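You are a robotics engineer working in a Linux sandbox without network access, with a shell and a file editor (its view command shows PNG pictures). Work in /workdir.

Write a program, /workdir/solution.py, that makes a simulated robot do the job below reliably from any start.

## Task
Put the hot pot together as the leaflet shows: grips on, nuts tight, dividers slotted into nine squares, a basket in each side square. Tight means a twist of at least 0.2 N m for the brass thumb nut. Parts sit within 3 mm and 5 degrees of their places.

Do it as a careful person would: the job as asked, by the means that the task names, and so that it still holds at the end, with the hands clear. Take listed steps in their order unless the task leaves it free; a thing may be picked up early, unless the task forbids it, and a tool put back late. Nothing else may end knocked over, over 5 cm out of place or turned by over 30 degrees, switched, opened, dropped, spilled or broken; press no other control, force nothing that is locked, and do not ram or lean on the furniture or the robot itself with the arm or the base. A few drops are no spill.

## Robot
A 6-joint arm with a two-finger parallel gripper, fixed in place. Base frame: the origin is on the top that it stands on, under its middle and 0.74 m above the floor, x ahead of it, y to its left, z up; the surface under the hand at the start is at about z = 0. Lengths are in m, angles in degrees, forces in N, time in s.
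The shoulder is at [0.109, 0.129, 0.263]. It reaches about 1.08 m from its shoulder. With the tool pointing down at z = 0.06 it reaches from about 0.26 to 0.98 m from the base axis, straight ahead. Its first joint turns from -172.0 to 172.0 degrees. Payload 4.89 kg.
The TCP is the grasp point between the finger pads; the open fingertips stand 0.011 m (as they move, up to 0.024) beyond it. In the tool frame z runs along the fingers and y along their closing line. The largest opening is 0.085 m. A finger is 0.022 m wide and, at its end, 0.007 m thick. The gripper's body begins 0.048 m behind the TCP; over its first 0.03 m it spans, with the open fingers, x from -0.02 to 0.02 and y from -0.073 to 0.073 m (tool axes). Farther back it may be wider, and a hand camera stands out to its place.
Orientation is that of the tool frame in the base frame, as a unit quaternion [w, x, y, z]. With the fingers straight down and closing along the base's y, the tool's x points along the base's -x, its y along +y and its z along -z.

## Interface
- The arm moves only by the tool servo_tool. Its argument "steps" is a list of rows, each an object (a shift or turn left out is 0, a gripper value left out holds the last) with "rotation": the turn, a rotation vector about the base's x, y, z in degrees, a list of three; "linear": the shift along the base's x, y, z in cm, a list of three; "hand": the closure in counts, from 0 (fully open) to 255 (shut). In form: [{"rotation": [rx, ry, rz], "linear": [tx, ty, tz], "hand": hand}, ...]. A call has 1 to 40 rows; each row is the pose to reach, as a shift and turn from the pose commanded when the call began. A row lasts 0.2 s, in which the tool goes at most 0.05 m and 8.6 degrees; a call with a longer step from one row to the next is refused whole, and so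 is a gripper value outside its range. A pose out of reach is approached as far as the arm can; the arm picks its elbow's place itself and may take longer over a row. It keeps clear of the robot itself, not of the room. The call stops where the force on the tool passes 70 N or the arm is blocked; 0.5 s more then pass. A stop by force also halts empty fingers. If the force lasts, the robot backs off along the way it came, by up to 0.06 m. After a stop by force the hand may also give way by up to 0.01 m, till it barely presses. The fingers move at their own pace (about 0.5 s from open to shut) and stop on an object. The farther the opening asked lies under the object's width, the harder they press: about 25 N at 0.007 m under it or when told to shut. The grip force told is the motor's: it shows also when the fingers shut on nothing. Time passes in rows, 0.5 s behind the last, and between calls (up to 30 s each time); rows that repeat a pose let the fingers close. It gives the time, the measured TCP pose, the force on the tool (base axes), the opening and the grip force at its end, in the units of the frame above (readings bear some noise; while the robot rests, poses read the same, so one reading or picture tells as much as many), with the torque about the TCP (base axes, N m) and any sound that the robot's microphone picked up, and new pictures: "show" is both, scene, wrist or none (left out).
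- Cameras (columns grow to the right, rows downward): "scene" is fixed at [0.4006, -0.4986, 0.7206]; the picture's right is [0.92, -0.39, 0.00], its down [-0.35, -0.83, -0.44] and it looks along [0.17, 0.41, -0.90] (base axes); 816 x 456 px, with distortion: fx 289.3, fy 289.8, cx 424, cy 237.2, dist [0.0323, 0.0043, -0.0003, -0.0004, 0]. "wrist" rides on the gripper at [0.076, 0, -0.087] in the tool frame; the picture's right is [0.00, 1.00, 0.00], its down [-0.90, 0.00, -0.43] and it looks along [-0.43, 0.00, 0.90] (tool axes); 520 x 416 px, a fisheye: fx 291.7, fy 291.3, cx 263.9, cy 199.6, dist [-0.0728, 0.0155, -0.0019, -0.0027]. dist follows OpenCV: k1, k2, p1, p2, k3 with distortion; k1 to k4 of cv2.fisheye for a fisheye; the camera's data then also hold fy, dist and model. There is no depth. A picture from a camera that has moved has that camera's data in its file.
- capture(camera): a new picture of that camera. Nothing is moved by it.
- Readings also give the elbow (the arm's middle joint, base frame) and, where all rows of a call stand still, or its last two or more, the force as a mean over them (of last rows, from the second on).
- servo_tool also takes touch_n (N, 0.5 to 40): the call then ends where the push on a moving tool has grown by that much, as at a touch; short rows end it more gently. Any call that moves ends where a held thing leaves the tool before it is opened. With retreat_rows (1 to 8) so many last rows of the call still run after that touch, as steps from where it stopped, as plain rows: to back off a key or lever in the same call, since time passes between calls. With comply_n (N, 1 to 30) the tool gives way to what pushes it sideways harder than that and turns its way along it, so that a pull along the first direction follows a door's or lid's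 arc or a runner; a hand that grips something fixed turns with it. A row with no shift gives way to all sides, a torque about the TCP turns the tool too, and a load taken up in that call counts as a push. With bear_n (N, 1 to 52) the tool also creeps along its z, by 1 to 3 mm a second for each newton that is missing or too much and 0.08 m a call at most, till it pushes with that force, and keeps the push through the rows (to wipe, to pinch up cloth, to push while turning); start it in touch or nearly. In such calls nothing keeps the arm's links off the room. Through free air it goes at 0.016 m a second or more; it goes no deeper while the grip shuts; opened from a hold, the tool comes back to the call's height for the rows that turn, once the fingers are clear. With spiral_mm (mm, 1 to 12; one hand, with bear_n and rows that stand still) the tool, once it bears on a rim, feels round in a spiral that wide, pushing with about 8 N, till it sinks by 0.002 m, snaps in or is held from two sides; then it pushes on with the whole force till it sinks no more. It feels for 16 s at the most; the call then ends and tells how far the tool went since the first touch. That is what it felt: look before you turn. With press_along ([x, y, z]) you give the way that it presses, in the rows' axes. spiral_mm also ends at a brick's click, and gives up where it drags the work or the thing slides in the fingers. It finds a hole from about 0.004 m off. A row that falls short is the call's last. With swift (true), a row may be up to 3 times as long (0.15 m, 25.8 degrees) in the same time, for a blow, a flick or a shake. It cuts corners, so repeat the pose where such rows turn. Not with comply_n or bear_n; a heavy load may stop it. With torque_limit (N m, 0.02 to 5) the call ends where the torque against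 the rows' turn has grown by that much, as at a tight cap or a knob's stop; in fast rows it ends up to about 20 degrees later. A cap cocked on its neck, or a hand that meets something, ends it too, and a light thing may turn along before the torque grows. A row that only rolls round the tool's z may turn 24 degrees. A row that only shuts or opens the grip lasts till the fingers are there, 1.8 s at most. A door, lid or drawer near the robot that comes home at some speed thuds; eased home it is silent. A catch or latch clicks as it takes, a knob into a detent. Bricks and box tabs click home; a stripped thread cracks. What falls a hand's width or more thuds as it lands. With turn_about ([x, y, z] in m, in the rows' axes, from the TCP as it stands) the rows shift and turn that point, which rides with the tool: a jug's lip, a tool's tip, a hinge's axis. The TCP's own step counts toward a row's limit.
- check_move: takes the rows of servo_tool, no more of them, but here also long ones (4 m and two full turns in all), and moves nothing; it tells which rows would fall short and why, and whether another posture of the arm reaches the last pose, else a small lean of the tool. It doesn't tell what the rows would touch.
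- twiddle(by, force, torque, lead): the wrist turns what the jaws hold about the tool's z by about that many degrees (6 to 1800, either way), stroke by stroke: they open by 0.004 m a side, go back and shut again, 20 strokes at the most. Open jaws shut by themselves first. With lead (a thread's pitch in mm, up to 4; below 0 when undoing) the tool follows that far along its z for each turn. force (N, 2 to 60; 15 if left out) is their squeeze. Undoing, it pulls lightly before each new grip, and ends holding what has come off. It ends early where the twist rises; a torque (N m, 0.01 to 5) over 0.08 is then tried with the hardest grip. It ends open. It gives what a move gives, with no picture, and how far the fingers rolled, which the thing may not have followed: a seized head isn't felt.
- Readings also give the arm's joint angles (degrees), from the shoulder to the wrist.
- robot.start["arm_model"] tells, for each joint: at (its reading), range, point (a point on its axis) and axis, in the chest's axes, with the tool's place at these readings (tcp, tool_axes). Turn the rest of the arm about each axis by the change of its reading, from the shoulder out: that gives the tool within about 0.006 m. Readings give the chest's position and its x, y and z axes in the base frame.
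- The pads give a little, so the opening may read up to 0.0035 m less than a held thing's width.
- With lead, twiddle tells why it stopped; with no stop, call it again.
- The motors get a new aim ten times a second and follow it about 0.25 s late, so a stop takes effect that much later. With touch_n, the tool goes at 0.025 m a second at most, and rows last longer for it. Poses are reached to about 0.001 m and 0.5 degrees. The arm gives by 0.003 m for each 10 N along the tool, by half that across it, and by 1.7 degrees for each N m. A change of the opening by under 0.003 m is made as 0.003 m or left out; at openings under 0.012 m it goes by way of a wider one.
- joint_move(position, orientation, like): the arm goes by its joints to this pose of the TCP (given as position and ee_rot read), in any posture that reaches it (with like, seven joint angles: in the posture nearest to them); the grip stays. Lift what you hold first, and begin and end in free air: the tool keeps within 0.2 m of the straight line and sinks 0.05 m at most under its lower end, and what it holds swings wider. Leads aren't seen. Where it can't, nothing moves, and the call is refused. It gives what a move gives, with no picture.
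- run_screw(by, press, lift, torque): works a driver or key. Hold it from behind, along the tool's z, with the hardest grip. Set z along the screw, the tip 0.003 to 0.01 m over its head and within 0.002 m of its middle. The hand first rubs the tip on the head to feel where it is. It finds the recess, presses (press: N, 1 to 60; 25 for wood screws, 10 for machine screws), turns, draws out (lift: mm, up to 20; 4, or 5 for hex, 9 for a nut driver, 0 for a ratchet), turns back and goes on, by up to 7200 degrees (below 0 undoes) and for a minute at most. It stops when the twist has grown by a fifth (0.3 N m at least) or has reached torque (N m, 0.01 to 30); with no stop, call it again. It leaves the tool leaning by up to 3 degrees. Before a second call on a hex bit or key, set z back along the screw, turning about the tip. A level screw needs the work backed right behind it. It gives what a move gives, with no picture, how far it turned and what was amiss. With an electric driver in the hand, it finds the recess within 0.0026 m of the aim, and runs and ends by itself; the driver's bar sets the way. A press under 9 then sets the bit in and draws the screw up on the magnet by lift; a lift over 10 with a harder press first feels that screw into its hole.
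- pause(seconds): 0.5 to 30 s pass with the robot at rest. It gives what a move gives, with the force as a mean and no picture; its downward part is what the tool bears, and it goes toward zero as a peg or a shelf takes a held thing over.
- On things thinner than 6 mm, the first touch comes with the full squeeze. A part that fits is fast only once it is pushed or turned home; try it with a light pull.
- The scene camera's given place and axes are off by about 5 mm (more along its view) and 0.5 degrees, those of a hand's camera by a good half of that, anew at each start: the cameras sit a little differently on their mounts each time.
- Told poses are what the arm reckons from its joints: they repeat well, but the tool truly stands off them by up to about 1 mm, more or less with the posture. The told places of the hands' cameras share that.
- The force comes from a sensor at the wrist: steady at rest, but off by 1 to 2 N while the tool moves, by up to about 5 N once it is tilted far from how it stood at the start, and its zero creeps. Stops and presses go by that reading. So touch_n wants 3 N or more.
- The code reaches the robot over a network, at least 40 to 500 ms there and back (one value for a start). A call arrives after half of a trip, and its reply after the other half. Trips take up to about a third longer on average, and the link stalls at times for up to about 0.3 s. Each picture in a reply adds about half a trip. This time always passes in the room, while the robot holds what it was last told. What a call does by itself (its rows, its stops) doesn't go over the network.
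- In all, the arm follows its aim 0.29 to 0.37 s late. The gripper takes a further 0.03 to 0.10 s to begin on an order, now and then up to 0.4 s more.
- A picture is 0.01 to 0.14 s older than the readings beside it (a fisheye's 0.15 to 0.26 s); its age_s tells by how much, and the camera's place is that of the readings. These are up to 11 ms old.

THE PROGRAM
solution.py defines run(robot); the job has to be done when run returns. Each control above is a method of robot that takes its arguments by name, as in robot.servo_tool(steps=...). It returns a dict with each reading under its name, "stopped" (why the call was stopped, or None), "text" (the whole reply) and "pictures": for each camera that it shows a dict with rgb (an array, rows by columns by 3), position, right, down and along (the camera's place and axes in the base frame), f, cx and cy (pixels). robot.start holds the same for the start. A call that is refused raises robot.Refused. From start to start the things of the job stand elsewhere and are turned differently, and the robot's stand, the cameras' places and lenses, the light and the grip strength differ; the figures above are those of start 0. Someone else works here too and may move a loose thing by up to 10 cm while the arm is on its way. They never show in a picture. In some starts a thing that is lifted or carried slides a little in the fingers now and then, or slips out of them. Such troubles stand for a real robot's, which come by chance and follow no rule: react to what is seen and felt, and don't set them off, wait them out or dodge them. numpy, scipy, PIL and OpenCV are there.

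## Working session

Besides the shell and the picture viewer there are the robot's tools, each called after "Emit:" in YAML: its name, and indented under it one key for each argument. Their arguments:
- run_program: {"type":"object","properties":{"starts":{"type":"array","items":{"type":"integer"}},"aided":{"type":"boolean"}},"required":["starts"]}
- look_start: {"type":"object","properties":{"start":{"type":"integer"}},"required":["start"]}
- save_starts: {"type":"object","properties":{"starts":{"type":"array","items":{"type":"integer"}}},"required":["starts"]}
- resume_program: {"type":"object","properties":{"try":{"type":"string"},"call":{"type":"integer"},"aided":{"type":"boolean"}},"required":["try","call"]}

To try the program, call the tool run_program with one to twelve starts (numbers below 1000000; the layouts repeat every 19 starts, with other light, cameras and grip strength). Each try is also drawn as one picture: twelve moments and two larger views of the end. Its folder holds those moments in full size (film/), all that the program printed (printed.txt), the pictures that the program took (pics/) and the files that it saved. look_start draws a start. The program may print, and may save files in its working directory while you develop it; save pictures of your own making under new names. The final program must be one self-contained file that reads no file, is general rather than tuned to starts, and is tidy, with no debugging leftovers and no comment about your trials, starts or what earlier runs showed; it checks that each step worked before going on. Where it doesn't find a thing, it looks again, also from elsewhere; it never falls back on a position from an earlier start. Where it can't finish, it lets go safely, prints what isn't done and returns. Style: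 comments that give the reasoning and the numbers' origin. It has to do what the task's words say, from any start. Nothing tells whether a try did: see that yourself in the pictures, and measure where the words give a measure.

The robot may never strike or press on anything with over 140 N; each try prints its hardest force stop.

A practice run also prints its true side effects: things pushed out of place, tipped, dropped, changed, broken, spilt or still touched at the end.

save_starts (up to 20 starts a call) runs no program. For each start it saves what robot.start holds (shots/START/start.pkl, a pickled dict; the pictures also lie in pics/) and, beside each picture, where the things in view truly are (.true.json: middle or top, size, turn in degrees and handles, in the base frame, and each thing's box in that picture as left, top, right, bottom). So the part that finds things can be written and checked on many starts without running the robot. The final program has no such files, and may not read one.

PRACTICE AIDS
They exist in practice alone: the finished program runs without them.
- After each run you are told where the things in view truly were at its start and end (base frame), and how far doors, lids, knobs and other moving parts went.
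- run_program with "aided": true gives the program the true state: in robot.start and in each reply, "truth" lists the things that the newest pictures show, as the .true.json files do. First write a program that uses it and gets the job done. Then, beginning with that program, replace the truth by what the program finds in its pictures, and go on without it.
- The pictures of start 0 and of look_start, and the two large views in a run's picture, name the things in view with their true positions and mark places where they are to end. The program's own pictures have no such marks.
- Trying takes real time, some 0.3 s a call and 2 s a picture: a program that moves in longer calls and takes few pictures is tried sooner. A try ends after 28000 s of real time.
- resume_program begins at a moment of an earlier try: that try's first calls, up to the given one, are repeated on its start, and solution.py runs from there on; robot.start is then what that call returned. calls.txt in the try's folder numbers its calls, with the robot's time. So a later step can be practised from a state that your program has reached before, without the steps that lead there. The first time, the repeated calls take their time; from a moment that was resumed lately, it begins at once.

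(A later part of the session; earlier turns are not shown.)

```bash
cd /workdir/dev/src; cat 55_fallen.py 60_cell.py
```

```text
# ---------------------------------------------------------------------------------- fallen parts
# A part that has slipped out of the fingers may lie anywhere and any way up.

TABLE = [block((0.0, 0.0), 0.0, 0.0, 0.0, 0.0, 5.0)]
COMPASS = heading(np.arange(0.0, 360.0, 22.5))[:, :2]


def in_sight(points, eye, blocks):
    """Whether nothing of these obstacles hides each point; the last 8 mm don't count."""
    steps = np.arange(0.008, 0.12, 0.002)[:, None, None]
    return (distance(points + steps * unit(eye - points), blocks) > 0).all(0)


def patches(view, kind):
    """The pixels of each patch that has this kind's colour."""
    mask = (view.looks[PATCHES[kind][0]] > 0.4) & view.free
    labels, _ = ndimage.label(ndimage.binary_closing(mask, iterations=2))
    found = [np.transpose(pixels[::-1]) for pixels in ndimage.value_indices(labels, ignore_value=0).values()]
    return [pixels for pixels in found if len(pixels) > 25]


def size_of(kind):
    return np.linalg.norm(BODIES[kind] - MIDDLES[kind] * UP, axis=1).max()


def crossings(views, kind, spot, reach, blocks):
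    """Points near a spot, and outside these obstacles, at which the lines of sight to such
    patches in two pictures meet; those with most of the colour round them first."""
    sights = [[(view.place, view.rays(pixels.mean(0))) for pixels in patches(view, kind)] for view in views]
    points = []
    for first, second in itertools.combinations(sights, 2):
        for (a, ray_a), (b, ray_b) in itertools.product(first, second):
            s, t = np.linalg.lstsq(np.column_stack([ray_a, -ray_b]), b - a, rcond=None)[0]
            point, gap = (a + s * ray_a + b + t * ray_b) / 2, np.linalg.norm(a + s * ray_a - b - t * ray_b)
            if gap < 0.015 and -0.01 < point[2] < 0.19 and apart(point, spot) < reach and distance(point, blocks) > 0:
                points.append(point)

    def colour(point):
        round_it = point + rings((0.003, 0.0), (0.007, 0.0))[None]
        return sum(np.nansum(view.read(view.looks[PATCHES[kind][0]], round_it)) for view in views)

    points.sort(key=colour, reverse=True)
    return [p for k, p in enumerate(points) if all(np.linalg.norm(p - q) > size_of(kind) for q in points[:k])]


def cup_shows(views, basket):
    """How speckled the pictures are where a basket's perforated cup would be."""
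    x, y, z = np.meshgrid(*[np.linspace(-0.016, 0.016, 5)] * 3)
    points = basket.point(np.stack([x, y, z + BASKET_RIM / 2], -1).reshape(25, 5, 3))
    greys = [np.log(view.rgb[..., 1] + 10.0) for view in views]
    specks = [view.read(cv2.blur(np.abs(grey - cv2.medianBlur(grey, 5)), (5, 5)), points)
              for view, grey in zip(views, greys)]
    return np.median(np.nan_to_num(specks), axis=(1, 2)).mean()


# The ways in which each part comes to lie, as turns about its y and x, and how far off those it is
# at times when it leans on something. A silhouette from above hardly tells a slight lean.
LIES = {"grip": ([(0, 0), (0, 90), (40, 0), (-40, 0)], (6.0, 10.0)),
        "nut": ([(0, 0), (0, 180), (0, 90), (0, -90)], (5.0, 5.0)),
        "basket": ([(0, 0), (0, 180), (0, 90), (0, -90), (0, 45), (0, -45)], (20.0, 20.0))}


def fit_body(views, kind, middle, blocks):
    """Turns and shifts a part till it rests on something and, in each picture, its coloured body
    reaches as far every way as the patch near `middle` does. Returns the part and the share of
    those reaches that fit."""
    seen = []
    for view in views:
        spot, reach = view.project(middle), view.focal[0] * size_of(kind) / np.linalg.norm(middle - view.place)
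        near = [(np.linalg.norm(pixels - spot, axis=1).min(), pixels) for pixels in patches(view, kind)]
        gap, pixels = min(near, key=lambda pair: pair[0], default=(math.inf, None))
        if gap < reach:
            pixels = pixels[np.linalg.norm(pixels - spot, axis=1) < 2 * reach]
            seen.append((view, (pixels @ COMPASS.T).max(0) + 0.5))
    if len(seen) < 2:
        return None, 0.0
    blocks = [b for b in blocks if distance(middle, [b]) < 0.11] + TABLE
    lies, leans = LIES[kind]

    def misses(part):
        body = part.point(BODIES[kind])
        miss = np.concatenate([(view.project(body) @ COMPASS.T).max(0) - reaches for view, reaches in seen])
        return miss - np.tanh(miss).mean()             # blur makes all patches a little too wide or narrow

    def costs(part, soft):
        # A patch is often too small, being partly hidden or in deep shade, but seldom too large.
        # A basket may also lie on its stem, which is not among its points.
        miss = misses(part) / soft
        resting = distance(part.skin, blocks).min() / (0.004 if kind == "basket" else 0.001) / soft
        return np.append(softened(miss) * np.where(miss < 0, 1.5, 1.0), 3.0 * softened(resting))

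    def settled(part):
        scale, state = spread(0.02, 0.02, 0.02, *leans, 0.0 if kind in ROUND_KINDS else 30.0), np.zeros(6)
        for soft in (4.0, 1.0):
            fitted = least_squares(lambda x: np.append(costs(part.nudged(x * scale), soft), 2.0 * softened(x / 2.0)), state,
                                   max_nfev=20)
            state = fitted.x
        part = part.nudged(state * scale)
        return 2 * fitted.cost - (1500.0 * cup_shows(views, part) if kind == "basket" else 0.0), part

    fits = []
    for lie in lies:
        turns = Rotation.from_euler("ZYX", [(yaw, *lie) for yaw in range(0, 180, 15)], degrees=True).as_matrix()
        fits.append(settled(min((centred(kind, middle, axes) for axes in turns),
                                key=lambda part: (softened(misses(part) / 4.0) ** 2).sum())))
    part = min(fits, key=lambda pair: pair[0])[1]
    note('body', part, part.tilt, len(seen), [(round(c), round(p.tilt)) for c, p in fits])  #DBG
    return part, (np.abs(misses(part)) < 2.0).sum() / (len(COMPASS) * max(3, len(seen)))


class Edges:
    """Where several pictures show edges, by their direction. A divider mirrors what is round it,
    so it has no colour to be known by."""
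    BINS = 12

    def __init__(self, views, known):
        self.views, self.maps = views, []
        for view in views:
            image = np.log(cv2.GaussianBlur(view.rgb, (0, 0), 0.8) + 20.0)
            image = np.stack([image.mean(-1), 2.0 * image @ np.float32(NOT_GREEN)], -1)
            slope_y, slope_x = np.gradient(image, axis=(0, 1))
            blind = cv2.dilate((~view.free).astype(np.uint8), np.ones((5, 5), np.uint8))
            for divider in known:
                rim = view.project(divider.point(DIVIDER_RIM[0])).round().astype(np.int32)
                cv2.polylines(blind, [rim], True, 1, 5)
            maps = []
            for c, s, _ in heading(np.arange(self.BINS) * 180.0 / self.BINS):
                clean = np.abs(slope_y * c - slope_x * s) - 1.5 * np.abs(slope_x * c + slope_y * s)
                strength = np.sqrt(ramp(clean.max(-1), 0.005, 0.09)) * (blind == 0)
                maps.append(cv2.GaussianBlur(strength.astype(np.float32), (0, 0), 0.8))
            self.maps.append(np.array(maps))

    def along(self, points, directions, exact=False, weights=None):
        """How plainly, in the mean over the pictures, an edge runs through each point that way."""
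        values = []
        for view, maps in zip(self.views, self.maps):
            pixels = view.project(points)
            turn = bearing(view.project(points + 0.001 * directions) - pixels)
            index = [np.round(turn * self.BINS / 180.0) % self.BINS, pixels[..., 1], pixels[..., 0]]
            values.append(ndimage.map_coordinates(maps, index, order=int(exact)))
        return np.average(values, 0, weights)

    def score(self, divider):
        return self.along(divider.point(DIVIDER_RIM[0]), DIVIDER_RIM[1] @ divider.axes.T, exact=True).mean()

    def strokes(self, view):
        """The lines of sight to both ends of each straight piece of edge in a picture."""
        images = (view.rgb.mean(-1) * 1.2, 128.0 + 3.0 * view.rgb @ NOT_GREEN)
        found = [cv2.createLineSegmentDetector().detect(np.clip(image, 0, 255).astype(np.uint8))[0] for image in images]
        ends = np.vstack([np.zeros((0, 1, 4)), *(lines for lines in found if lines is not None)]).reshape(-1, 2, 2)
        return view.rays(ends[np.linalg.norm(ends[:, 0] - ends[:, 1], axis=1) > 22])

    def lines(self, spot, reach, shunned):
        """The plainest straight edges in space near a spot and off the shunned obstacles, as (middle,
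        direction). The plane through a stroke in one picture cuts that through a stroke in another."""
        middles, directions = [], []
        for (a, rays_a), (b, rays_b) in itertools.permutations([(v.place, self.strokes(v)) for v in self.views], 2):
            normals = unit(np.cross(rays_b[:, 0], rays_b[:, 1]))
            facing = np.einsum("iek,jk->ije", rays_a, normals) + 1e-9
            ends = a + rays_a[:, None] * ((normals @ (b - a))[None, :, None] / facing)[..., None]
            middle, direction = ends.mean(2), unit(ends[:, :, 1] - ends[:, :, 0])
            sight = unit(middle - b)
            inside = np.einsum("ijk,jk->ij", sight, unit(rays_b.sum(1))) > (rays_b[:, 0] * rays_b[:, 1]).sum(1)
            good = (inside & (np.abs(direction[..., 2]) < 0.65) & (np.abs(middle[..., 2] - 0.06) < 0.07)
                    & (np.linalg.norm((middle - spot)[..., :2], axis=-1) < reach))
            middles.append(middle[good])
            directions.append(direction[good])
        middles, directions = np.vstack(middles), np.vstack(directions)
        steps = np.linspace(-0.06, 0.06, 13)[:, None, None]
        scores = self.along(middles + steps * directions, directions).mean(0) * (distance(middles, shunned) > 0.008)
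        lines = []
        while len(lines) < 40 and scores.max(initial=0.0) > 0.15:
            middle, direction = middles[scores.argmax()], directions[scores.argmax()]
            lines.append((middle, direction))
            scores[(np.linalg.norm(np.cross(middles - middle, direction), axis=1) < 0.005)
                   & (np.abs(directions @ direction) > 0.998)] = 0.0
        return lines

    def plate_on(self, middle, direction):
        """The divider that fits best with one of its long edges on this line."""
        side = unit(np.cross(UP, direction))
        c, s, _ = heading(np.arange(0.0, 360.0, 2.0)).T
        ups = c[:, None] * side + s[:, None] * np.cross(direction, side)
        ups = ups[middle[2] + DIVIDER_HEIGHT * ups[:, 2] > -0.006]
        steps = np.linspace(-0.07, 0.07, 15)[:, None, None]
        up = ups[self.along(middle + DIVIDER_HEIGHT * ups + steps * direction, direction).mean(0).argmax()]
        axes = np.column_stack([direction, np.cross(up, direction), up])
        places = middle + np.arange(-0.1, 0.1, 0.0015)[:, None] * direction
        scores = self.along(places[:, None] + DIVIDER_RIM[0] @ axes.T, DIVIDER_RIM[1] @ axes.T).mean(1)
        return Thing("divider", places[scores.argmax()], axes)

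    def plate_in(self, pot):
        """The divider that fits best flat on the pot's floor, where it is steel on steel and its
        edges are too faint to be followed. It has only a few millimetres of play there."""
        turns = [Rotation.from_euler("ZX", (yaw, 90.0), degrees=True).as_matrix() for yaw in np.arange(0.0, 360.0, 1.5)]
        plates = [centred("divider", pot.place + (POT_FLOOR + 0.001) * UP + across * axes[:, 2], axes)
                  for axes in turns for across in np.linspace(-0.006, 0.006, 7)]
        return max(sorted(plates, key=self.score)[-60:], key=lambda plate: self.score(plate) + self.slots(plate))

    def settled(self, divider):
        scale = spread(0.002, 0.002, 0.002, 3.0, 1.0, 1.0)
        step = minimize(lambda x: -self.score(divider.nudged(x * scale)), np.zeros(6), method="Nelder-Mead",
                        options={"initial_simplex": np.vstack([np.zeros(6), np.eye(6)]), "xatol": 0.05, "maxfev": 250}).x
        return divider.nudged(step * scale)

    def slots(self, divider):
        """How plainly slots show in a divider's upper half, by the pictures that see its faces."""
        weights = [(unit(view.place - divider.middle) @ divider.axes[:, 1]) ** 4 + 1e-6 for view in self.views]

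        def edges_at(*offsets):
            points = itertools.product(np.add.outer([SLOT_X, -SLOT_X], offsets).ravel(), [0.0], np.linspace(0.034, 0.054, 8))
            return self.along(divider.point(list(points)), divider.axes[:, 2], True, weights).mean()

        return edges_at(-0.0014, 0.0014) - edges_at(-0.009, 0.009)


def divider_rim():
    """Points round a divider, short of its chamfers, and the edge's direction at each."""
    x, z = DIVIDER_HALF, DIVIDER_HEIGHT
    edges = [((0.005 - x, 0, 0), (x - 0.005, 0, 0), 24), ((x, 0, 0.005), (x, 0, z - 0.005), 10),
             ((x - 0.005, 0, z), (0.005 - x, 0, z), 24), ((-x, 0, z - 0.005), (-x, 0, 0.005), 10)]
    return (np.vstack([np.linspace(a, b, count) for a, b, count in edges]),
            np.vstack([np.tile(unit(np.subtract(b, a)), (count, 1)) for a, b, count in edges]))


DIVIDER_RIM = divider_rim()


def fit_plates(views, spot, reach, pot, known, blocks, shunned):
    """Guesses at a divider near a spot that is none of the known ones, with its slots towards its
    own z, and how plainly each shows (0.4 counts). The leaflet has to be shunned, as its ruled
    lines would pass for one; so would the edges of the robot's plate, which counts as 3 cm wider.
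    So do the table's edges and the wall's foot from afar, but a look from close by, with its short
    reach, asks for slots: those score over 0.2 on a divider and under 0.07 on anything else."""
    edges, plate = Edges(views, known), [[*STAND[0][:6], 0.03, 0.02]]

    def worth(divider):
        sunk = np.clip(-distance(divider.skin, blocks + TABLE + plate) - 0.003, 0.0, 0.005).mean()
        return edges.score(divider) - 100.0 * sunk

    guesses = []
    rough = sorted((edges.plate_on(*line) for line in edges.lines(spot, reach, shunned + plate)), key=worth)[-5:]
    if rough:
        best = max(map(edges.settled, rough), key=worth)
        best = max((best, best.flipped()), key=edges.slots)
        note('plate', best, best.tilt, [worth(d) for d in rough], worth(best), edges.slots(best), 0.0)  #DBG
        if worth(best) > 0.4 and (edges.slots(best) > 0.12 or reach > 0.1):
            guesses.append((best, worth(best) + edges.slots(best)))
    if apart(pot.place, spot) < reach:
        flat = edges.plate_in(pot)
        note('inpot', flat, edges.score(flat), edges.slots(flat))  #DBG
        guesses.append((flat, 0.3 + edges.slots(flat)))
    return guesses


# ---------------------------------------------------------------------------------- the bench

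CAMERA = np.array([0.076, 0.0, -0.087])        # the hand camera in the tool's axes
OVER_ALL = 0.40                                # a TCP height that clears even the leaflet
OVER_PARTS = KNOB_TOP + 0.02                   # what travels lower may meet a basket that was moved
TURNS = np.array([0, 20, -20, 45, -45, 90, -90, 135, -135, 180])    # to try, the smallest first


class Bench:
    """What is known of the things on the table, and moving and looking among them."""

    def __init__(self, robot):
        self.robot = robot
        self.arm = Arm(robot)
        self.pot = self.rack = None
        self.room = []             # the leaflet and the wall behind it
        self.overview = []         # the first pictures of the table
        self.parts = []            # grips, nuts and baskets that stand on the table
        self.racked = []           # the dividers in the rack
        self.emptied = None        # the grasp with which the last one was taken from there
        self.filled = []           # the pot's seats that have their parts
        self.lost = None           # a spot near which a part has gone astray
        self.stray = None          # that part, any way up, once it has been seen
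        self.dragged = np.zeros(3)  # how far the rack was pulled from its place
        self.held = None           # in the tool's axes

    def fitted(self, *kinds):
        return [seat.on(self.pot)[0] for seat in self.filled if seat.kind in kinds]

    def blocks(self, but=()):
        things = [self.pot, self.rack, *self.room, *self.parts, *self.fitted("basket")]
        return ([b for thing in things if thing and thing not in but for b in blocks_of(thing)]
                + ([block_round(self.stray)] if self.stray and self.stray not in but else []))

    def details(self):
        """The same obstacles, but with the pot and the rack piece by piece, and without the stray."""
        things = [*self.room, *self.parts, *self.racked, *self.fitted(*SKINS)]
        return ([b for thing in things for b in blocks_of(thing)]
                + [b for thing in (self.pot, self.rack) if thing for b in details_of(thing)])

    def balls(self):
        hand = hand_balls(self.arm.opening)
        return np.vstack([hand, load_balls(self.held)]) if self.held else hand

    def way(self, start, goal, balls):
        hang = max((balls[:, 3] - balls[:, :3] @ tool_axes(pose)[2]).max() for pose in (start, goal))
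        return route(start, goal, balls, self.blocks(), OVER_PARTS + hang)

    def travel(self, goals):
        """Goes to the first of these poses that the arm can get to; returns its index."""
        goals, balls, stops = np.array(goals), self.balls(), 0
        for index in np.flatnonzero(clearance(goals, balls, self.blocks()) > 0.002):
            rows = self.way(self.arm.pose, goals[index], balls)
            if rows is None:
                continue
            try:
                self.arm.follow(rows)
                return index
            except Stuck as stuck:
                note('STUCK', stuck)  #DBG
                stops += 1
                if stops > 1 or "out of reach" not in str(stuck):
                    raise
        raise NoWay("the arm has no free way there")

    def look_at(self, target, away, yaws=None, tilts=(0, 15, 30, 45), high=10.0):
        """A picture of a point from `away`, with the first of these tilts and yaws that the arm
        can get to. The camera looks 25 degrees ahead of the fingers, which hide the picture's
        lower half; so the target is put `high` degrees above the picture's middle."""
        goals = []
        for tilt, yaw in itertools.product(tilts, self.arm.pose[3] + TURNS if yaws is None else yaws):
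            pose = make_pose(target, yaw, tilt + high - 25.0)
            sight = heading(yaw) * math.sin(math.radians(tilt)) - UP * math.cos(math.radians(tilt))
            goals.append(shifted(pose, -away * sight - tool_axes(pose) @ CAMERA))
        self.travel(goals)
        return self.arm.look()

    def look_round(self, point):
        """Four pictures from above a point, which show the table to about 0.55 m round it."""
        swing = posture(make_pose(point, 0.0)[None])[1][0]
        views = []
        for turn in (-135, -45, 45, 135):
            with contextlib.suppress(NoWay):
                self.travel([make_pose(point, swing + turn)])
                views.append(self.arm.look())
        return views or [self.arm.look()]

    def rise(self):
        """Goes up from the start pose. Far round to its right, the arm also has to swing forward
        to get its elbow past the pole."""
        start = to_polar(self.arm.pose)
        for swing in range(0, 45, 5):
            rows = polar_path([start, above(start + [0, swing, 0, 0, 0, 0], OVER_ALL)])
            if is_free(rows, self.arm.pose, self.balls(), [], 0.015):
                self.arm.follow(rows)
                return

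    def survey(self):
        """Finds the pot, the leaflet and the parts, and the true mount of the hand camera."""
        self.rise()
        self.arm.jaws(0.085)
        views = self.find_pot()
        self.see_room(views)

        # Pictures from two heights tell the camera's shift on its mount from its tilt, and those
        # with the pot far to one side tell its roll. As told, the camera is 3 mm off, and the
        # grips' holes have 0.6 mm of play. The room to stand aside is along the leaflet.
        facing = self.room[0].yaw if self.room else bearing(self.pot.place)
        stations = [(turn, side) for turn, sides in ((0, (-1, 0, 1)), (180, (1, 0, -1))) for side in sides]
        for turn, side in stations:
            spot = self.pot.point([0, 0, 0.06]) + 0.2 * side * heading(facing + 90.0)
            with contextlib.suppress(NoWay):           # the other stations will do
                views.append(self.look_at(spot, 0.28, facing + turn + TURNS, (15, 0, 30)))
        self.pot, share, self.arm.mount = fit(views, self.pot, ON_TABLE, (12, 6, 3, 2), calibrate=True)
        note('calib', self.pot, share, self.arm.mount[:3] * 1e3, np.degrees(self.arm.mount[3:]), *self.room)  #DBG
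        self.arm.find_bias()
        note('bias', self.arm.bias * 1e3)  #DBG
        if share < 0.45:
            raise Trouble("the pot's outline does not fit the pictures")
        self.overview = views
        self.see_room(views)
        self.update_parts(views, self.pot.place, 0.62)

    def see_room(self, views):
        for _, place, yaw in spot_leaflets(views, self.pot.place)[:1]:
            leaflet = upright("leaflet", place, yaw)
            self.room = [leaflet, spot_wall(views, leaflet)]

    def find_pot(self):
        """From above, a pot scores about 0.75 and other things about 0.3; from afar they are closer.
        The arm only moves over a sure one, or else over the best that it saw from where it started."""
        room = (SHOULDER, 0.9)
        found = spot_pots([View(self.robot.capture(camera="scene")["pictures"]["scene"])], *room)
        if not found or found[0][0] < 0.55:
            found = sorted(found + spot_pots(self.look_round(self.arm.point), *room), key=lambda f: -f[0])
        for _, place, _ in found[:4]:
            views = self.look_round(place + OVER_ALL * UP)
            for score, place, yaw in spot_pots(views, place, 0.35)[:1]:
                note('pot', score, found[0][0])  #DBG
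                if score > 0.45:
                    self.pot = upright("pot", place, yaw)
                    return views
        raise Trouble("the pot was not found")

    def update_parts(self, views, centre, half):
        """Takes over what these pictures show within `half` of a point, and forgets things that
        they ought to show there but do not."""
        def in_sight(thing):
            top = thing.point([0, 0, PATCHES[thing.kind][1]])[None, None]
            return apart(thing.place, centre) < half - 0.01 and any(
                np.isfinite(view.read(view.rgb[..., 0], top)).all() for view in views)

        fixed = [b for thing in (self.pot, *self.room) for b in blocks_of(thing)]
        if not self.rack or apart(self.rack.place, centre) < half:
            # Its dividers hide much of the rack, so its colour gives its place only within 4 cm.
            for _, place, _ in spot_parts(views, "rack", centre, half, fixed)[:1]:
                if not self.rack or apart(place, self.rack.place) > 0.05:
                    self.rack = upright("rack", place, self.rack.yaw if self.rack else 0.0)
        if self.rack:
            fixed.append(block(self.rack.place, 0.0, 0.0, 0.0, RACK_TOP, 0.1))
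        for kind in LOOSE_KINDS:
            elsewhere = [part.point(BODIES[kind]) for part in (*self.fitted(kind), self.stray) if part and part.kind == kind]
            found = spot_parts([view.without(elsewhere) for view in views], kind, centre, half, fixed)
            note('spot', kind, [(round(s, 2), *p[:2].round(3).tolist(), int(y)) for s, p, y in found])  #DBG
            seen = [upright(kind, place, yaw) for _, place, yaw in found]
            self.parts = seen + [part for part in self.parts if part.kind != kind or not (
                in_sight(part) or any(apart(part.place, other.place) < 0.025 for other in seen))]
        note('rack', self.rack)  #DBG

    def table_pieces(self):
        """Spots round the pot from which, together, the whole table within reach shows."""
        spots = [self.pot.point(radius * heading(turn + 45 * radius))
                 for radius, turn in itertools.product((0.25, 0.5), range(0, 360, 45))]
        blocks = STAND + [b for thing in self.room for b in blocks_of(thing)]
        return [spot for spot in spots if distance(spot, blocks) > 0.03 and apart(spot, SHOULDER) < 1.05]

    def search(self, found):
        """Looks over the table, piece by piece, till `found()` holds; tells whether it does."""
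        for spot in self.table_pieces():
            if found():
                break
            with contextlib.suppress(NoWay):           # the other pieces overlap this one
                self.update_parts([self.look_at(spot, 0.38)], spot, 0.25)
        return found()
```

```bash
cd /workdir/dev/src; cat 70_take.py
```

```text
# ---------------------------------------------------------------------------------- taking things

# Where each kind is pinched: the height on it, and how far the fingertips go past that point. On
# flat things this leaves them 3 to 4 mm over the table.
PINCH = {"grip": (0.010, 0.0055), "nut": (0.011, 0.0055), "basket": (0.094, 0.013), "divider": (0.046, 0.012)}
HOVER = 0.07                                   # from here the open jaws frame a thing in the picture

# The pads leave a thing free along its x. It may also slide downward in them, and pivot a little.
IN_JAWS = spread(0.005, 0.001, 0.00002, 0.2, 0.02, 0.7)
SLIDING = spread(0.0002, 0.0002, 0.005, 0.3, 1.0, 0.7)


class Grasp:
    def __init__(self, thing, turn, pitch, width, opening, cost):
        height, past = PINCH[thing.kind]
        if height < 0.02:
            height += 0.009 * abs(math.sin(math.radians(pitch)))     # a leaning pad's corner dips
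        yaw = thing.yaw + turn
        pinch = make_pose(thing.point([0, 0, height]), yaw, pitch)
        self.pose = shifted(pinch, (past - finger_reach(width)) * tool_axes(pinch)[:, 2])
        self.turn, self.pitch, self.width, self.opening, self.cost = turn, pitch, width, opening, cost
        self.thing = thing
        self.posed = upright(thing.kind, thing.place, yaw) if thing.kind in ROUND_KINDS else thing

    def on(self, thing):
        return Grasp(thing, self.turn, self.pitch, self.width, self.opening, self.cost)


def grasps(thing):
    """Ways to take a thing. Leaning gains reach and gets round neighbours; it costs more towards
    the camera's side, where the camera comes low and sees the thing at a slant."""
    leans = {0: 0.0, -15: 1.0, -30: 2.0, 15: 2.0, -45: 3.5, 30: 4.0}
    if thing.kind == "divider":
        leans = {-20: 0.0, -30: 1.0, -40: 3.0}     # so that the camera sees its near end
        jaws = [(0, 0.002, 0.016, 0.0)]
    elif thing.kind == "grip":
        jaws = [(0, 2 * GRIP_HALF[1], 0.046, 0.0), (90, 2 * GRIP_HALF[0], 0.085, 3.0)]
    else:
        width = 2 * (NUT_RADIUS if thing.kind == "nut" else KNOB_RADIUS)
        jaws = [(turn, width, 0.042, 0.0) for turn in range(0, 180, 15)]
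    return [Grasp(thing, turn + flip, pitch, width, opening, cost + leans[pitch])
            for turn, width, opening, cost in jaws for flip in (0, 180) for pitch in leans]


def in_tool(thing, pose):
    axes = tool_axes(pose)
    return Thing(thing.kind, (thing.place - pose[:3]) @ axes, axes.T @ thing.axes)


def tool_pose(held, seat):
    """The tool pose that brings a held thing onto its seat."""
    axes = seat.axes @ held.axes.T
    return pose_of(seat.place - axes @ held.place, axes)


class Picker(Bench):
    """Takes things from the table and keeps track of how they lie in the jaws."""

    def turning(self, poses):
        """How far the wrist has to turn to each pose, in half turns."""
        now = to_polar(self.arm.pose)[3]
        return np.array([abs(to_polar(pose)[3] - now) for pose in poses]) / 180.0

    def seat_costs(self, held, opening, seats):
        """For each of these seats, how awkward it is to bring a thing held like this there."""
        poses = np.array([tool_pose(held, seat) for seat in seats])
        balls = hand_balls(opening)
        body = balls[balls[:, 2] < -0.03]
        gaps = np.min([clearance(poses, body, self.blocks()), clearance(poses, balls, self.blocks(but=[self.pot])),
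                       clearance(raised(poses, 0.09), balls, self.blocks())], axis=0)
        return np.where(gaps > 0.001, 100.0 * np.maximum(0.0, 0.02 - gaps) + self.turning(poses), np.inf)

    def best_grasp(self, things, seats, blocks_for):
        """The easiest grasp on any of these things with which it can also be put in place."""
        options = []
        for thing in things:
            blocks = blocks_for(thing)
            for opening, group in itertools.groupby(grasps(thing), lambda grasp: grasp.opening):
                group = list(group)
                poses = np.array([grasp.pose for grasp in group])
                gaps = np.min([clearance(raised(poses, lift), hand_balls(opening), blocks)
                               for lift in (0.0, HOVER / 2, HOVER, 0.13)], axis=0)
                costs = 250.0 * np.maximum(0.0, 0.015 - gaps) + self.turning(poses)
                options += [(grasp.cost + cost, grasp) for grasp, cost, gap in zip(group, costs, gaps) if gap > 0.002]
        for _, grasp in sorted(options, key=lambda option: option[0]):
            held = in_tool(grasp.posed, grasp.pose)
            if (np.isfinite(self.seat_costs(held, grasp.width + 0.012, seats)).any()
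                    and self.way(self.arm.pose, raised(grasp.pose, HOVER), hand_balls(grasp.opening)) is not None):
                return grasp
        return None

    def close_on(self, grasp):
        """Comes down from the hover pose, shuts the jaws and checks what they hold by its width."""
        if self.arm.feel(grasp.pose, 8.0, pace=0.005):
            self.arm.straight(raised(self.arm.pose, HOVER))
            raise Astray(f"the hand met something on its way down to the {grasp.thing.kind}", grasp.thing.place)
        self.arm.settle_on(grasp.pose)
        if not self.arm.shut_on(grasp.width, over=0.003):
            width = self.arm.opening
            self.arm.jaws(grasp.opening)
            self.arm.straight(raised(grasp.pose, HOVER))
            raise Astray(f"the jaws shut to {width * 1000:.1f} mm, which is no {grasp.thing.kind}", grasp.thing.place)
        note('grasp', grasp.thing, grasp.turn, grasp.pitch)  #DBG
        self.width = self.arm.opening
        # The pads bring the thing into their middle and into line with them.
        held = in_tool(grasp.posed, self.arm.pose)
        planned = in_tool(grasp.posed, grasp.pose)
        self.held = Thing(held.kind, held.place * [1, 0, 1], planned.axes)

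    def lift_away(self):
        """Lifts a part from the table. Some stand near its edge or at the end of the arm's reach,
        where one that fell could not be got back; so it goes up at a slant towards the pot, where
        its neighbours leave room for that."""
        start = self.arm.pose
        towards, most = bearing(self.pot.place - start[:3]), np.clip(apart(start, self.pot.place) - 0.25, 0.0, 0.2)
        for share, turn in itertools.product((1.0, 0.6, 0.3), (0, 20, -20, 40, -40)):
            top = shifted(start, 0.11 * UP + share * most * heading(towards + turn))
            rows = in_rows(np.vstack([start, np.linspace(raised(start, 0.015), top, 10)]))
            if is_free(rows, start, self.balls(), self.blocks(), 0.02):
                note('lift away', share * most, turn)  #DBG
                self.arm.follow(rows)
                return
        self.arm.straight(raised(start, 0.11))

    def fetch_part(self, kind, seats):
        """Picks up a grip, a nut or a basket. Since things may be moved at any time, it is looked
        at from above with its neighbours, and once more between the open jaws."""
        def of_kind():
            return [part for part in self.parts if part.kind == kind]

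        def choose(parts):
            return self.best_grasp(parts, seats, lambda part: self.blocks(but=[part]))

        looked, doubts = None, 0
        for _ in range(10):
            if not self.search(of_kind):
                raise Astray(f"no {kind} stands on the table", self.pot.place)
            grasp = choose([part for part in of_kind() if looked is not None and apart(part.place, looked) < 0.03])
            grasp = grasp or choose(of_kind())
            spot = (grasp.thing if grasp else of_kind()[0]).place
            if looked is None or apart(spot, looked) > 0.03:
                yaws = grasp.pose[3] + TURNS if grasp else None
                self.update_parts([self.look_at(spot, 0.33, yaws)], spot, 0.2)
                looked = spot
                continue
            if not grasp:
                break
            self.arm.jaws(grasp.opening)
            self.travel([raised(grasp.pose, HOVER)])
            seen, share, _ = fit([self.arm.look()], grasp.posed, ON_TABLE, (14, 6, 3))
            note('hover', seen, share, (seen.place - grasp.thing.place) * 1e3)  #DBG
            if share < 0.4:
                looked, doubts = None, doubts + 1
                if doubts > 2:
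                    break
                continue
            grasp.thing.place = seen.place * [1, 1, 0]
            if kind not in ROUND_KINDS:
                grasp.thing.axes = level_axes(seen.yaw)
            if apart(seen.place, spot) < 0.006:
                self.parts.remove(grasp.thing)
                self.close_on(grasp.on(grasp.thing))
                self.held = self.seen_in_jaws(self.arm.look(), IN_JAWS)[0]
                self.lift_away()
                return
        self.parts = [part for part in self.parts if apart(part.place, spot) > 0.015]
        raise Astray(f"the {kind} does not stand so that it can be taken as usual", spot)

    def find_dividers(self):
        """The dividers in the rack, each with whether its slots seem to be up. The look is repeated
        from another side till it is squarely on the rack and has all their ends in sight."""
        for attempt in range(4):
            if not self.search(lambda: self.rack):
                raise Trouble("the rack is nowhere to be seen")
            aim = self.rack
            yaws = sorted(aim.yaw + np.arange(0.0, 360.0, 90.0), key=lambda yaw: abs(wrap(yaw - self.arm.pose[3])))
            self.arm.jaws(0.085)
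            view = self.look_at(aim.place + RACK_TOP * UP, 0.28, np.roll(yaws, -min(attempt, 1)), high=15.0)
            self.update_parts([view], aim.place, 0.2)
            lines, self.racked = spot_dividers([view], self.rack.place), []
            for _, place, yaw in lines:
                divider = upright("divider", place + (RACK_TOP - DIVIDER_HEIGHT) * UP, yaw)
                shift, plain = divider_shift(view, divider)
                note('divider', divider.moved(np.array([shift, 0, 0, 0, 0, 0])), plain)  #DBG
                if plain > 0.3:
                    self.racked.append(divider.moved(np.array([shift, 0, 0, 0, 0, 0])))
            if self.racked:
                self.rack = rack_under(self.racked, self.rack.place)
                square = apart(self.rack.place, aim.place) < 0.04 and abs(wrap(self.rack.yaw - aim.yaw, 90.0)) < 20
                if attempt == 3 or (square and len(self.racked) == len(lines)):
                    return [(divider, slots_up(view, divider)) for divider in self.racked]
        raise Astray("no divider stands in the rack", self.rack.place)

    def hover_over(self, grasp):
        """Looks at a divider from just above. Tells whether its slots are up, or None if it is not
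        in its place any more. This look and the last each tell its place along itself to 0.4 mm
        or so, and the guides leave 1.3 mm; the closer one counts a little more."""
        self.arm.jaws(grasp.opening)
        self.travel([raised(grasp.pose, HOVER)])
        view, ends = self.arm.look(), (near_end(grasp.thing, self.arm.axes),)
        shift, plain = divider_shift(view, grasp.thing, ends)
        note('hover', shift * 1e3, plain)  #DBG
        if plain < 0.3 or abs(shift) > 0.004:
            return None
        grasp.thing.place = grasp.thing.point([0.6 * shift, 0.0, 0.0])
        return slots_up(view, grasp.thing, ends)

    def take_divider(self, grasp):
        self.racked.remove(grasp.thing)
        self.emptied = grasp
        self.close_on(grasp)

    def divider_grasp(self, dividers, among, seats):
        def blocks_for(divider):
            return self.blocks(but=[self.rack]) + [b for other in among if other is not divider for b in blocks_of(other)]

        return self.best_grasp(dividers, seats, blocks_for)

    def within_reach(self, seats, way=np.zeros(3)):
        """Those of the rack's dividers that the hand could take if the rack were moved by `way`."""
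        moved = [Thing("divider", divider.place + way, divider.axes) for divider in self.racked]
        return [divider for divider, there in zip(self.racked, moved) if self.divider_grasp([there], moved, seats)]

    def slide_rack(self, way):
        """Moves the rack by the divider that is held in it: as far along `way` as the arm reaches,
        and as leaves the rack 1 cm off everything else."""
        shifts = np.linspace(0.0, 1.0, 13)[1:, None] * way
        blocks, rack = self.blocks(but=[self.rack]), self.rack.point(box(DIVIDER_HALF, 0.08, 0.01, 0.06))
        free = clearance(shifted(self.arm.pose, shifts), hand_balls(0.016), blocks) > 0.002
        outline = np.linspace(rack[:, None], rack[None], 9).reshape(-1, 3)
        free &= distance(outline + shifts[:, None], blocks + STAND).min(1) > 0.01
        if free[0]:
            start = self.arm.point
            self.arm.feel(shifted(self.arm.pose, shifts[np.cumprod(free).sum() - 1]), 20.0)
            moved = (self.arm.point - start) * [1, 1, 0]
            note('slid rack', moved * 1e3, self.arm.reading['ft_force'])  #DBG
            self.dragged += moved
            for thing in (self.rack, *self.racked):
                thing.place = thing.place + moved
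            self.arm.straight(shifted(self.arm.pose, -0.001 * unit(way)))       # off the posts again

    def bring_rack_in_reach(self, seats):
        """The hand can only lean along a divider, so those that stand crosswise may be too far or
        too near for it. It then moves the rack by one that it can take; tells whether it did."""
        handles = self.within_reach(seats)
        if len(handles) in (0, len(self.racked)):
            return False
        ways = [shift * self.rack.axes[:, 1] for shift in (0.0, 0.02, -0.02, 0.04, -0.04, 0.07, -0.07)]
        way = max(ways, key=lambda way: len(self.within_reach(seats, way)))
        if not way.any():
            return False
        leading = max(handles, key=lambda divider: divider.place @ way)
        grasp = self.divider_grasp([leading], self.racked, seats)
        if self.hover_over(grasp) is not None:
            self.take_divider(grasp)
            self.slide_rack(way + 0.01 * unit(way))
            self.let_go()
        return True

    def fetch_divider(self, up, seats):
        """Picks up a divider that has its slots up, or down. The look from close by decides that.
        Before the last one is lifted out, it takes the rack back to its place."""
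        other_way = []
        for attempt in range(6):
            dividers = [(divider, seems_up) for divider, seems_up in self.find_dividers()
                        if all(apart(divider.place, place) > 0.01 for place in other_way)]
            if not dividers:
                raise Astray(f"the rack holds no divider with its slots {'up' if up else 'down'}", self.rack.place)
            if attempt < 2 and not other_way and self.bring_rack_in_reach(seats):
                continue
            likely = [divider for divider, seems_up in dividers if seems_up == up]
            grasp = self.divider_grasp(likely or [divider for divider, _ in dividers], self.racked, seats)
            is_up = self.hover_over(grasp) if grasp else None
            if is_up == up:
                self.take_divider(grasp)
                if len(self.fitted("divider")) == 3 and self.dragged.any():
                    self.slide_rack(-self.dragged)
                self.arm.straight(raised(self.arm.pose, 0.11))
                return
            if is_up is not None:
                other_way.append(grasp.thing.place)
        raise Trouble("no divider could be taken from the rack")

    def let_go(self):
        """Opens just far enough to come free, and backs away upward."""
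        self.held = None
        self.arm.jaws(min(0.085, max(self.width + 0.010, 0.014)))
        self.arm.straight(raised(self.arm.pose, HOVER))

    def load(self, held):
        """A held thing in the base frame."""
        return Thing(held.kind, self.arm.point + self.arm.axes @ held.place, self.arm.axes @ held.axes)

    def seen_in_jaws(self, view, leeway, lower=0.0):
        """How the held thing lies by this picture, and how well that fits. Where it fits badly,
        what was thought before stands."""
        if abs(self.held.axes[1, 0]) > 0.7:                # held by its ends
            leeway = leeway[[1, 0, 2, 4, 3, 5]]
        load = self.load(self.held)
        load.place[2] -= lower
        seen, share, _ = fit([view], load, leeway, (10, 5, 2))
        seen = in_tool(seen, self.arm.pose)
        pivot = Rotation.from_matrix(seen.axes @ self.held.axes.T).as_rotvec() * [0, 1, 0]
        note('load', seen.kind, lower, (seen.place - self.held.place) * 1e3, np.degrees(pivot[1]), share)  #DBG
        if share < 0.4:
            return self.held, 0.0
        return Thing(seen.kind, seen.place * [1, 0, 1], Rotation.from_rotvec(pivot).as_matrix() @ self.held.axes), share

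    def see_slide(self, view):
        """Follows a held grip that has slid down in the jaws."""
        seen, _ = max((self.seen_in_jaws(view, SLIDING, lower) for lower in (0.0, 0.005)), key=lambda fitted: fitted[1])
        if np.linalg.norm(seen.place - self.held.place) > 0.001:
            note('SLID')  #DBG
            self.held = seen


def rack_under(dividers, near):
    """The rack that has these dividers in its slots, and lies nearest to a rough place."""
    yaw = dividers[0].yaw + np.median([wrap(divider.yaw - dividers[0].yaw, 180.0) for divider in dividers])
    along, across, _ = (np.array([divider.place - near for divider in dividers]) @ level_axes(yaw)).T
    middles = [across.min() - slot for slot in RACK_SLOTS]
    middle = min(middles, key=lambda m: abs(m) + 10.0 * max(0.0, across.max() - m - RACK_SLOTS[-1] - 0.01))
    return upright("rack", near + level_axes(yaw) @ [np.median(along), middle, 0.0], yaw)


def near_end(divider, axes):
    """The sign of the divider's end that lies on the camera's side of the tool."""
    return int(np.sign(divider.axes[:, 0] @ axes[:, 0]))
```

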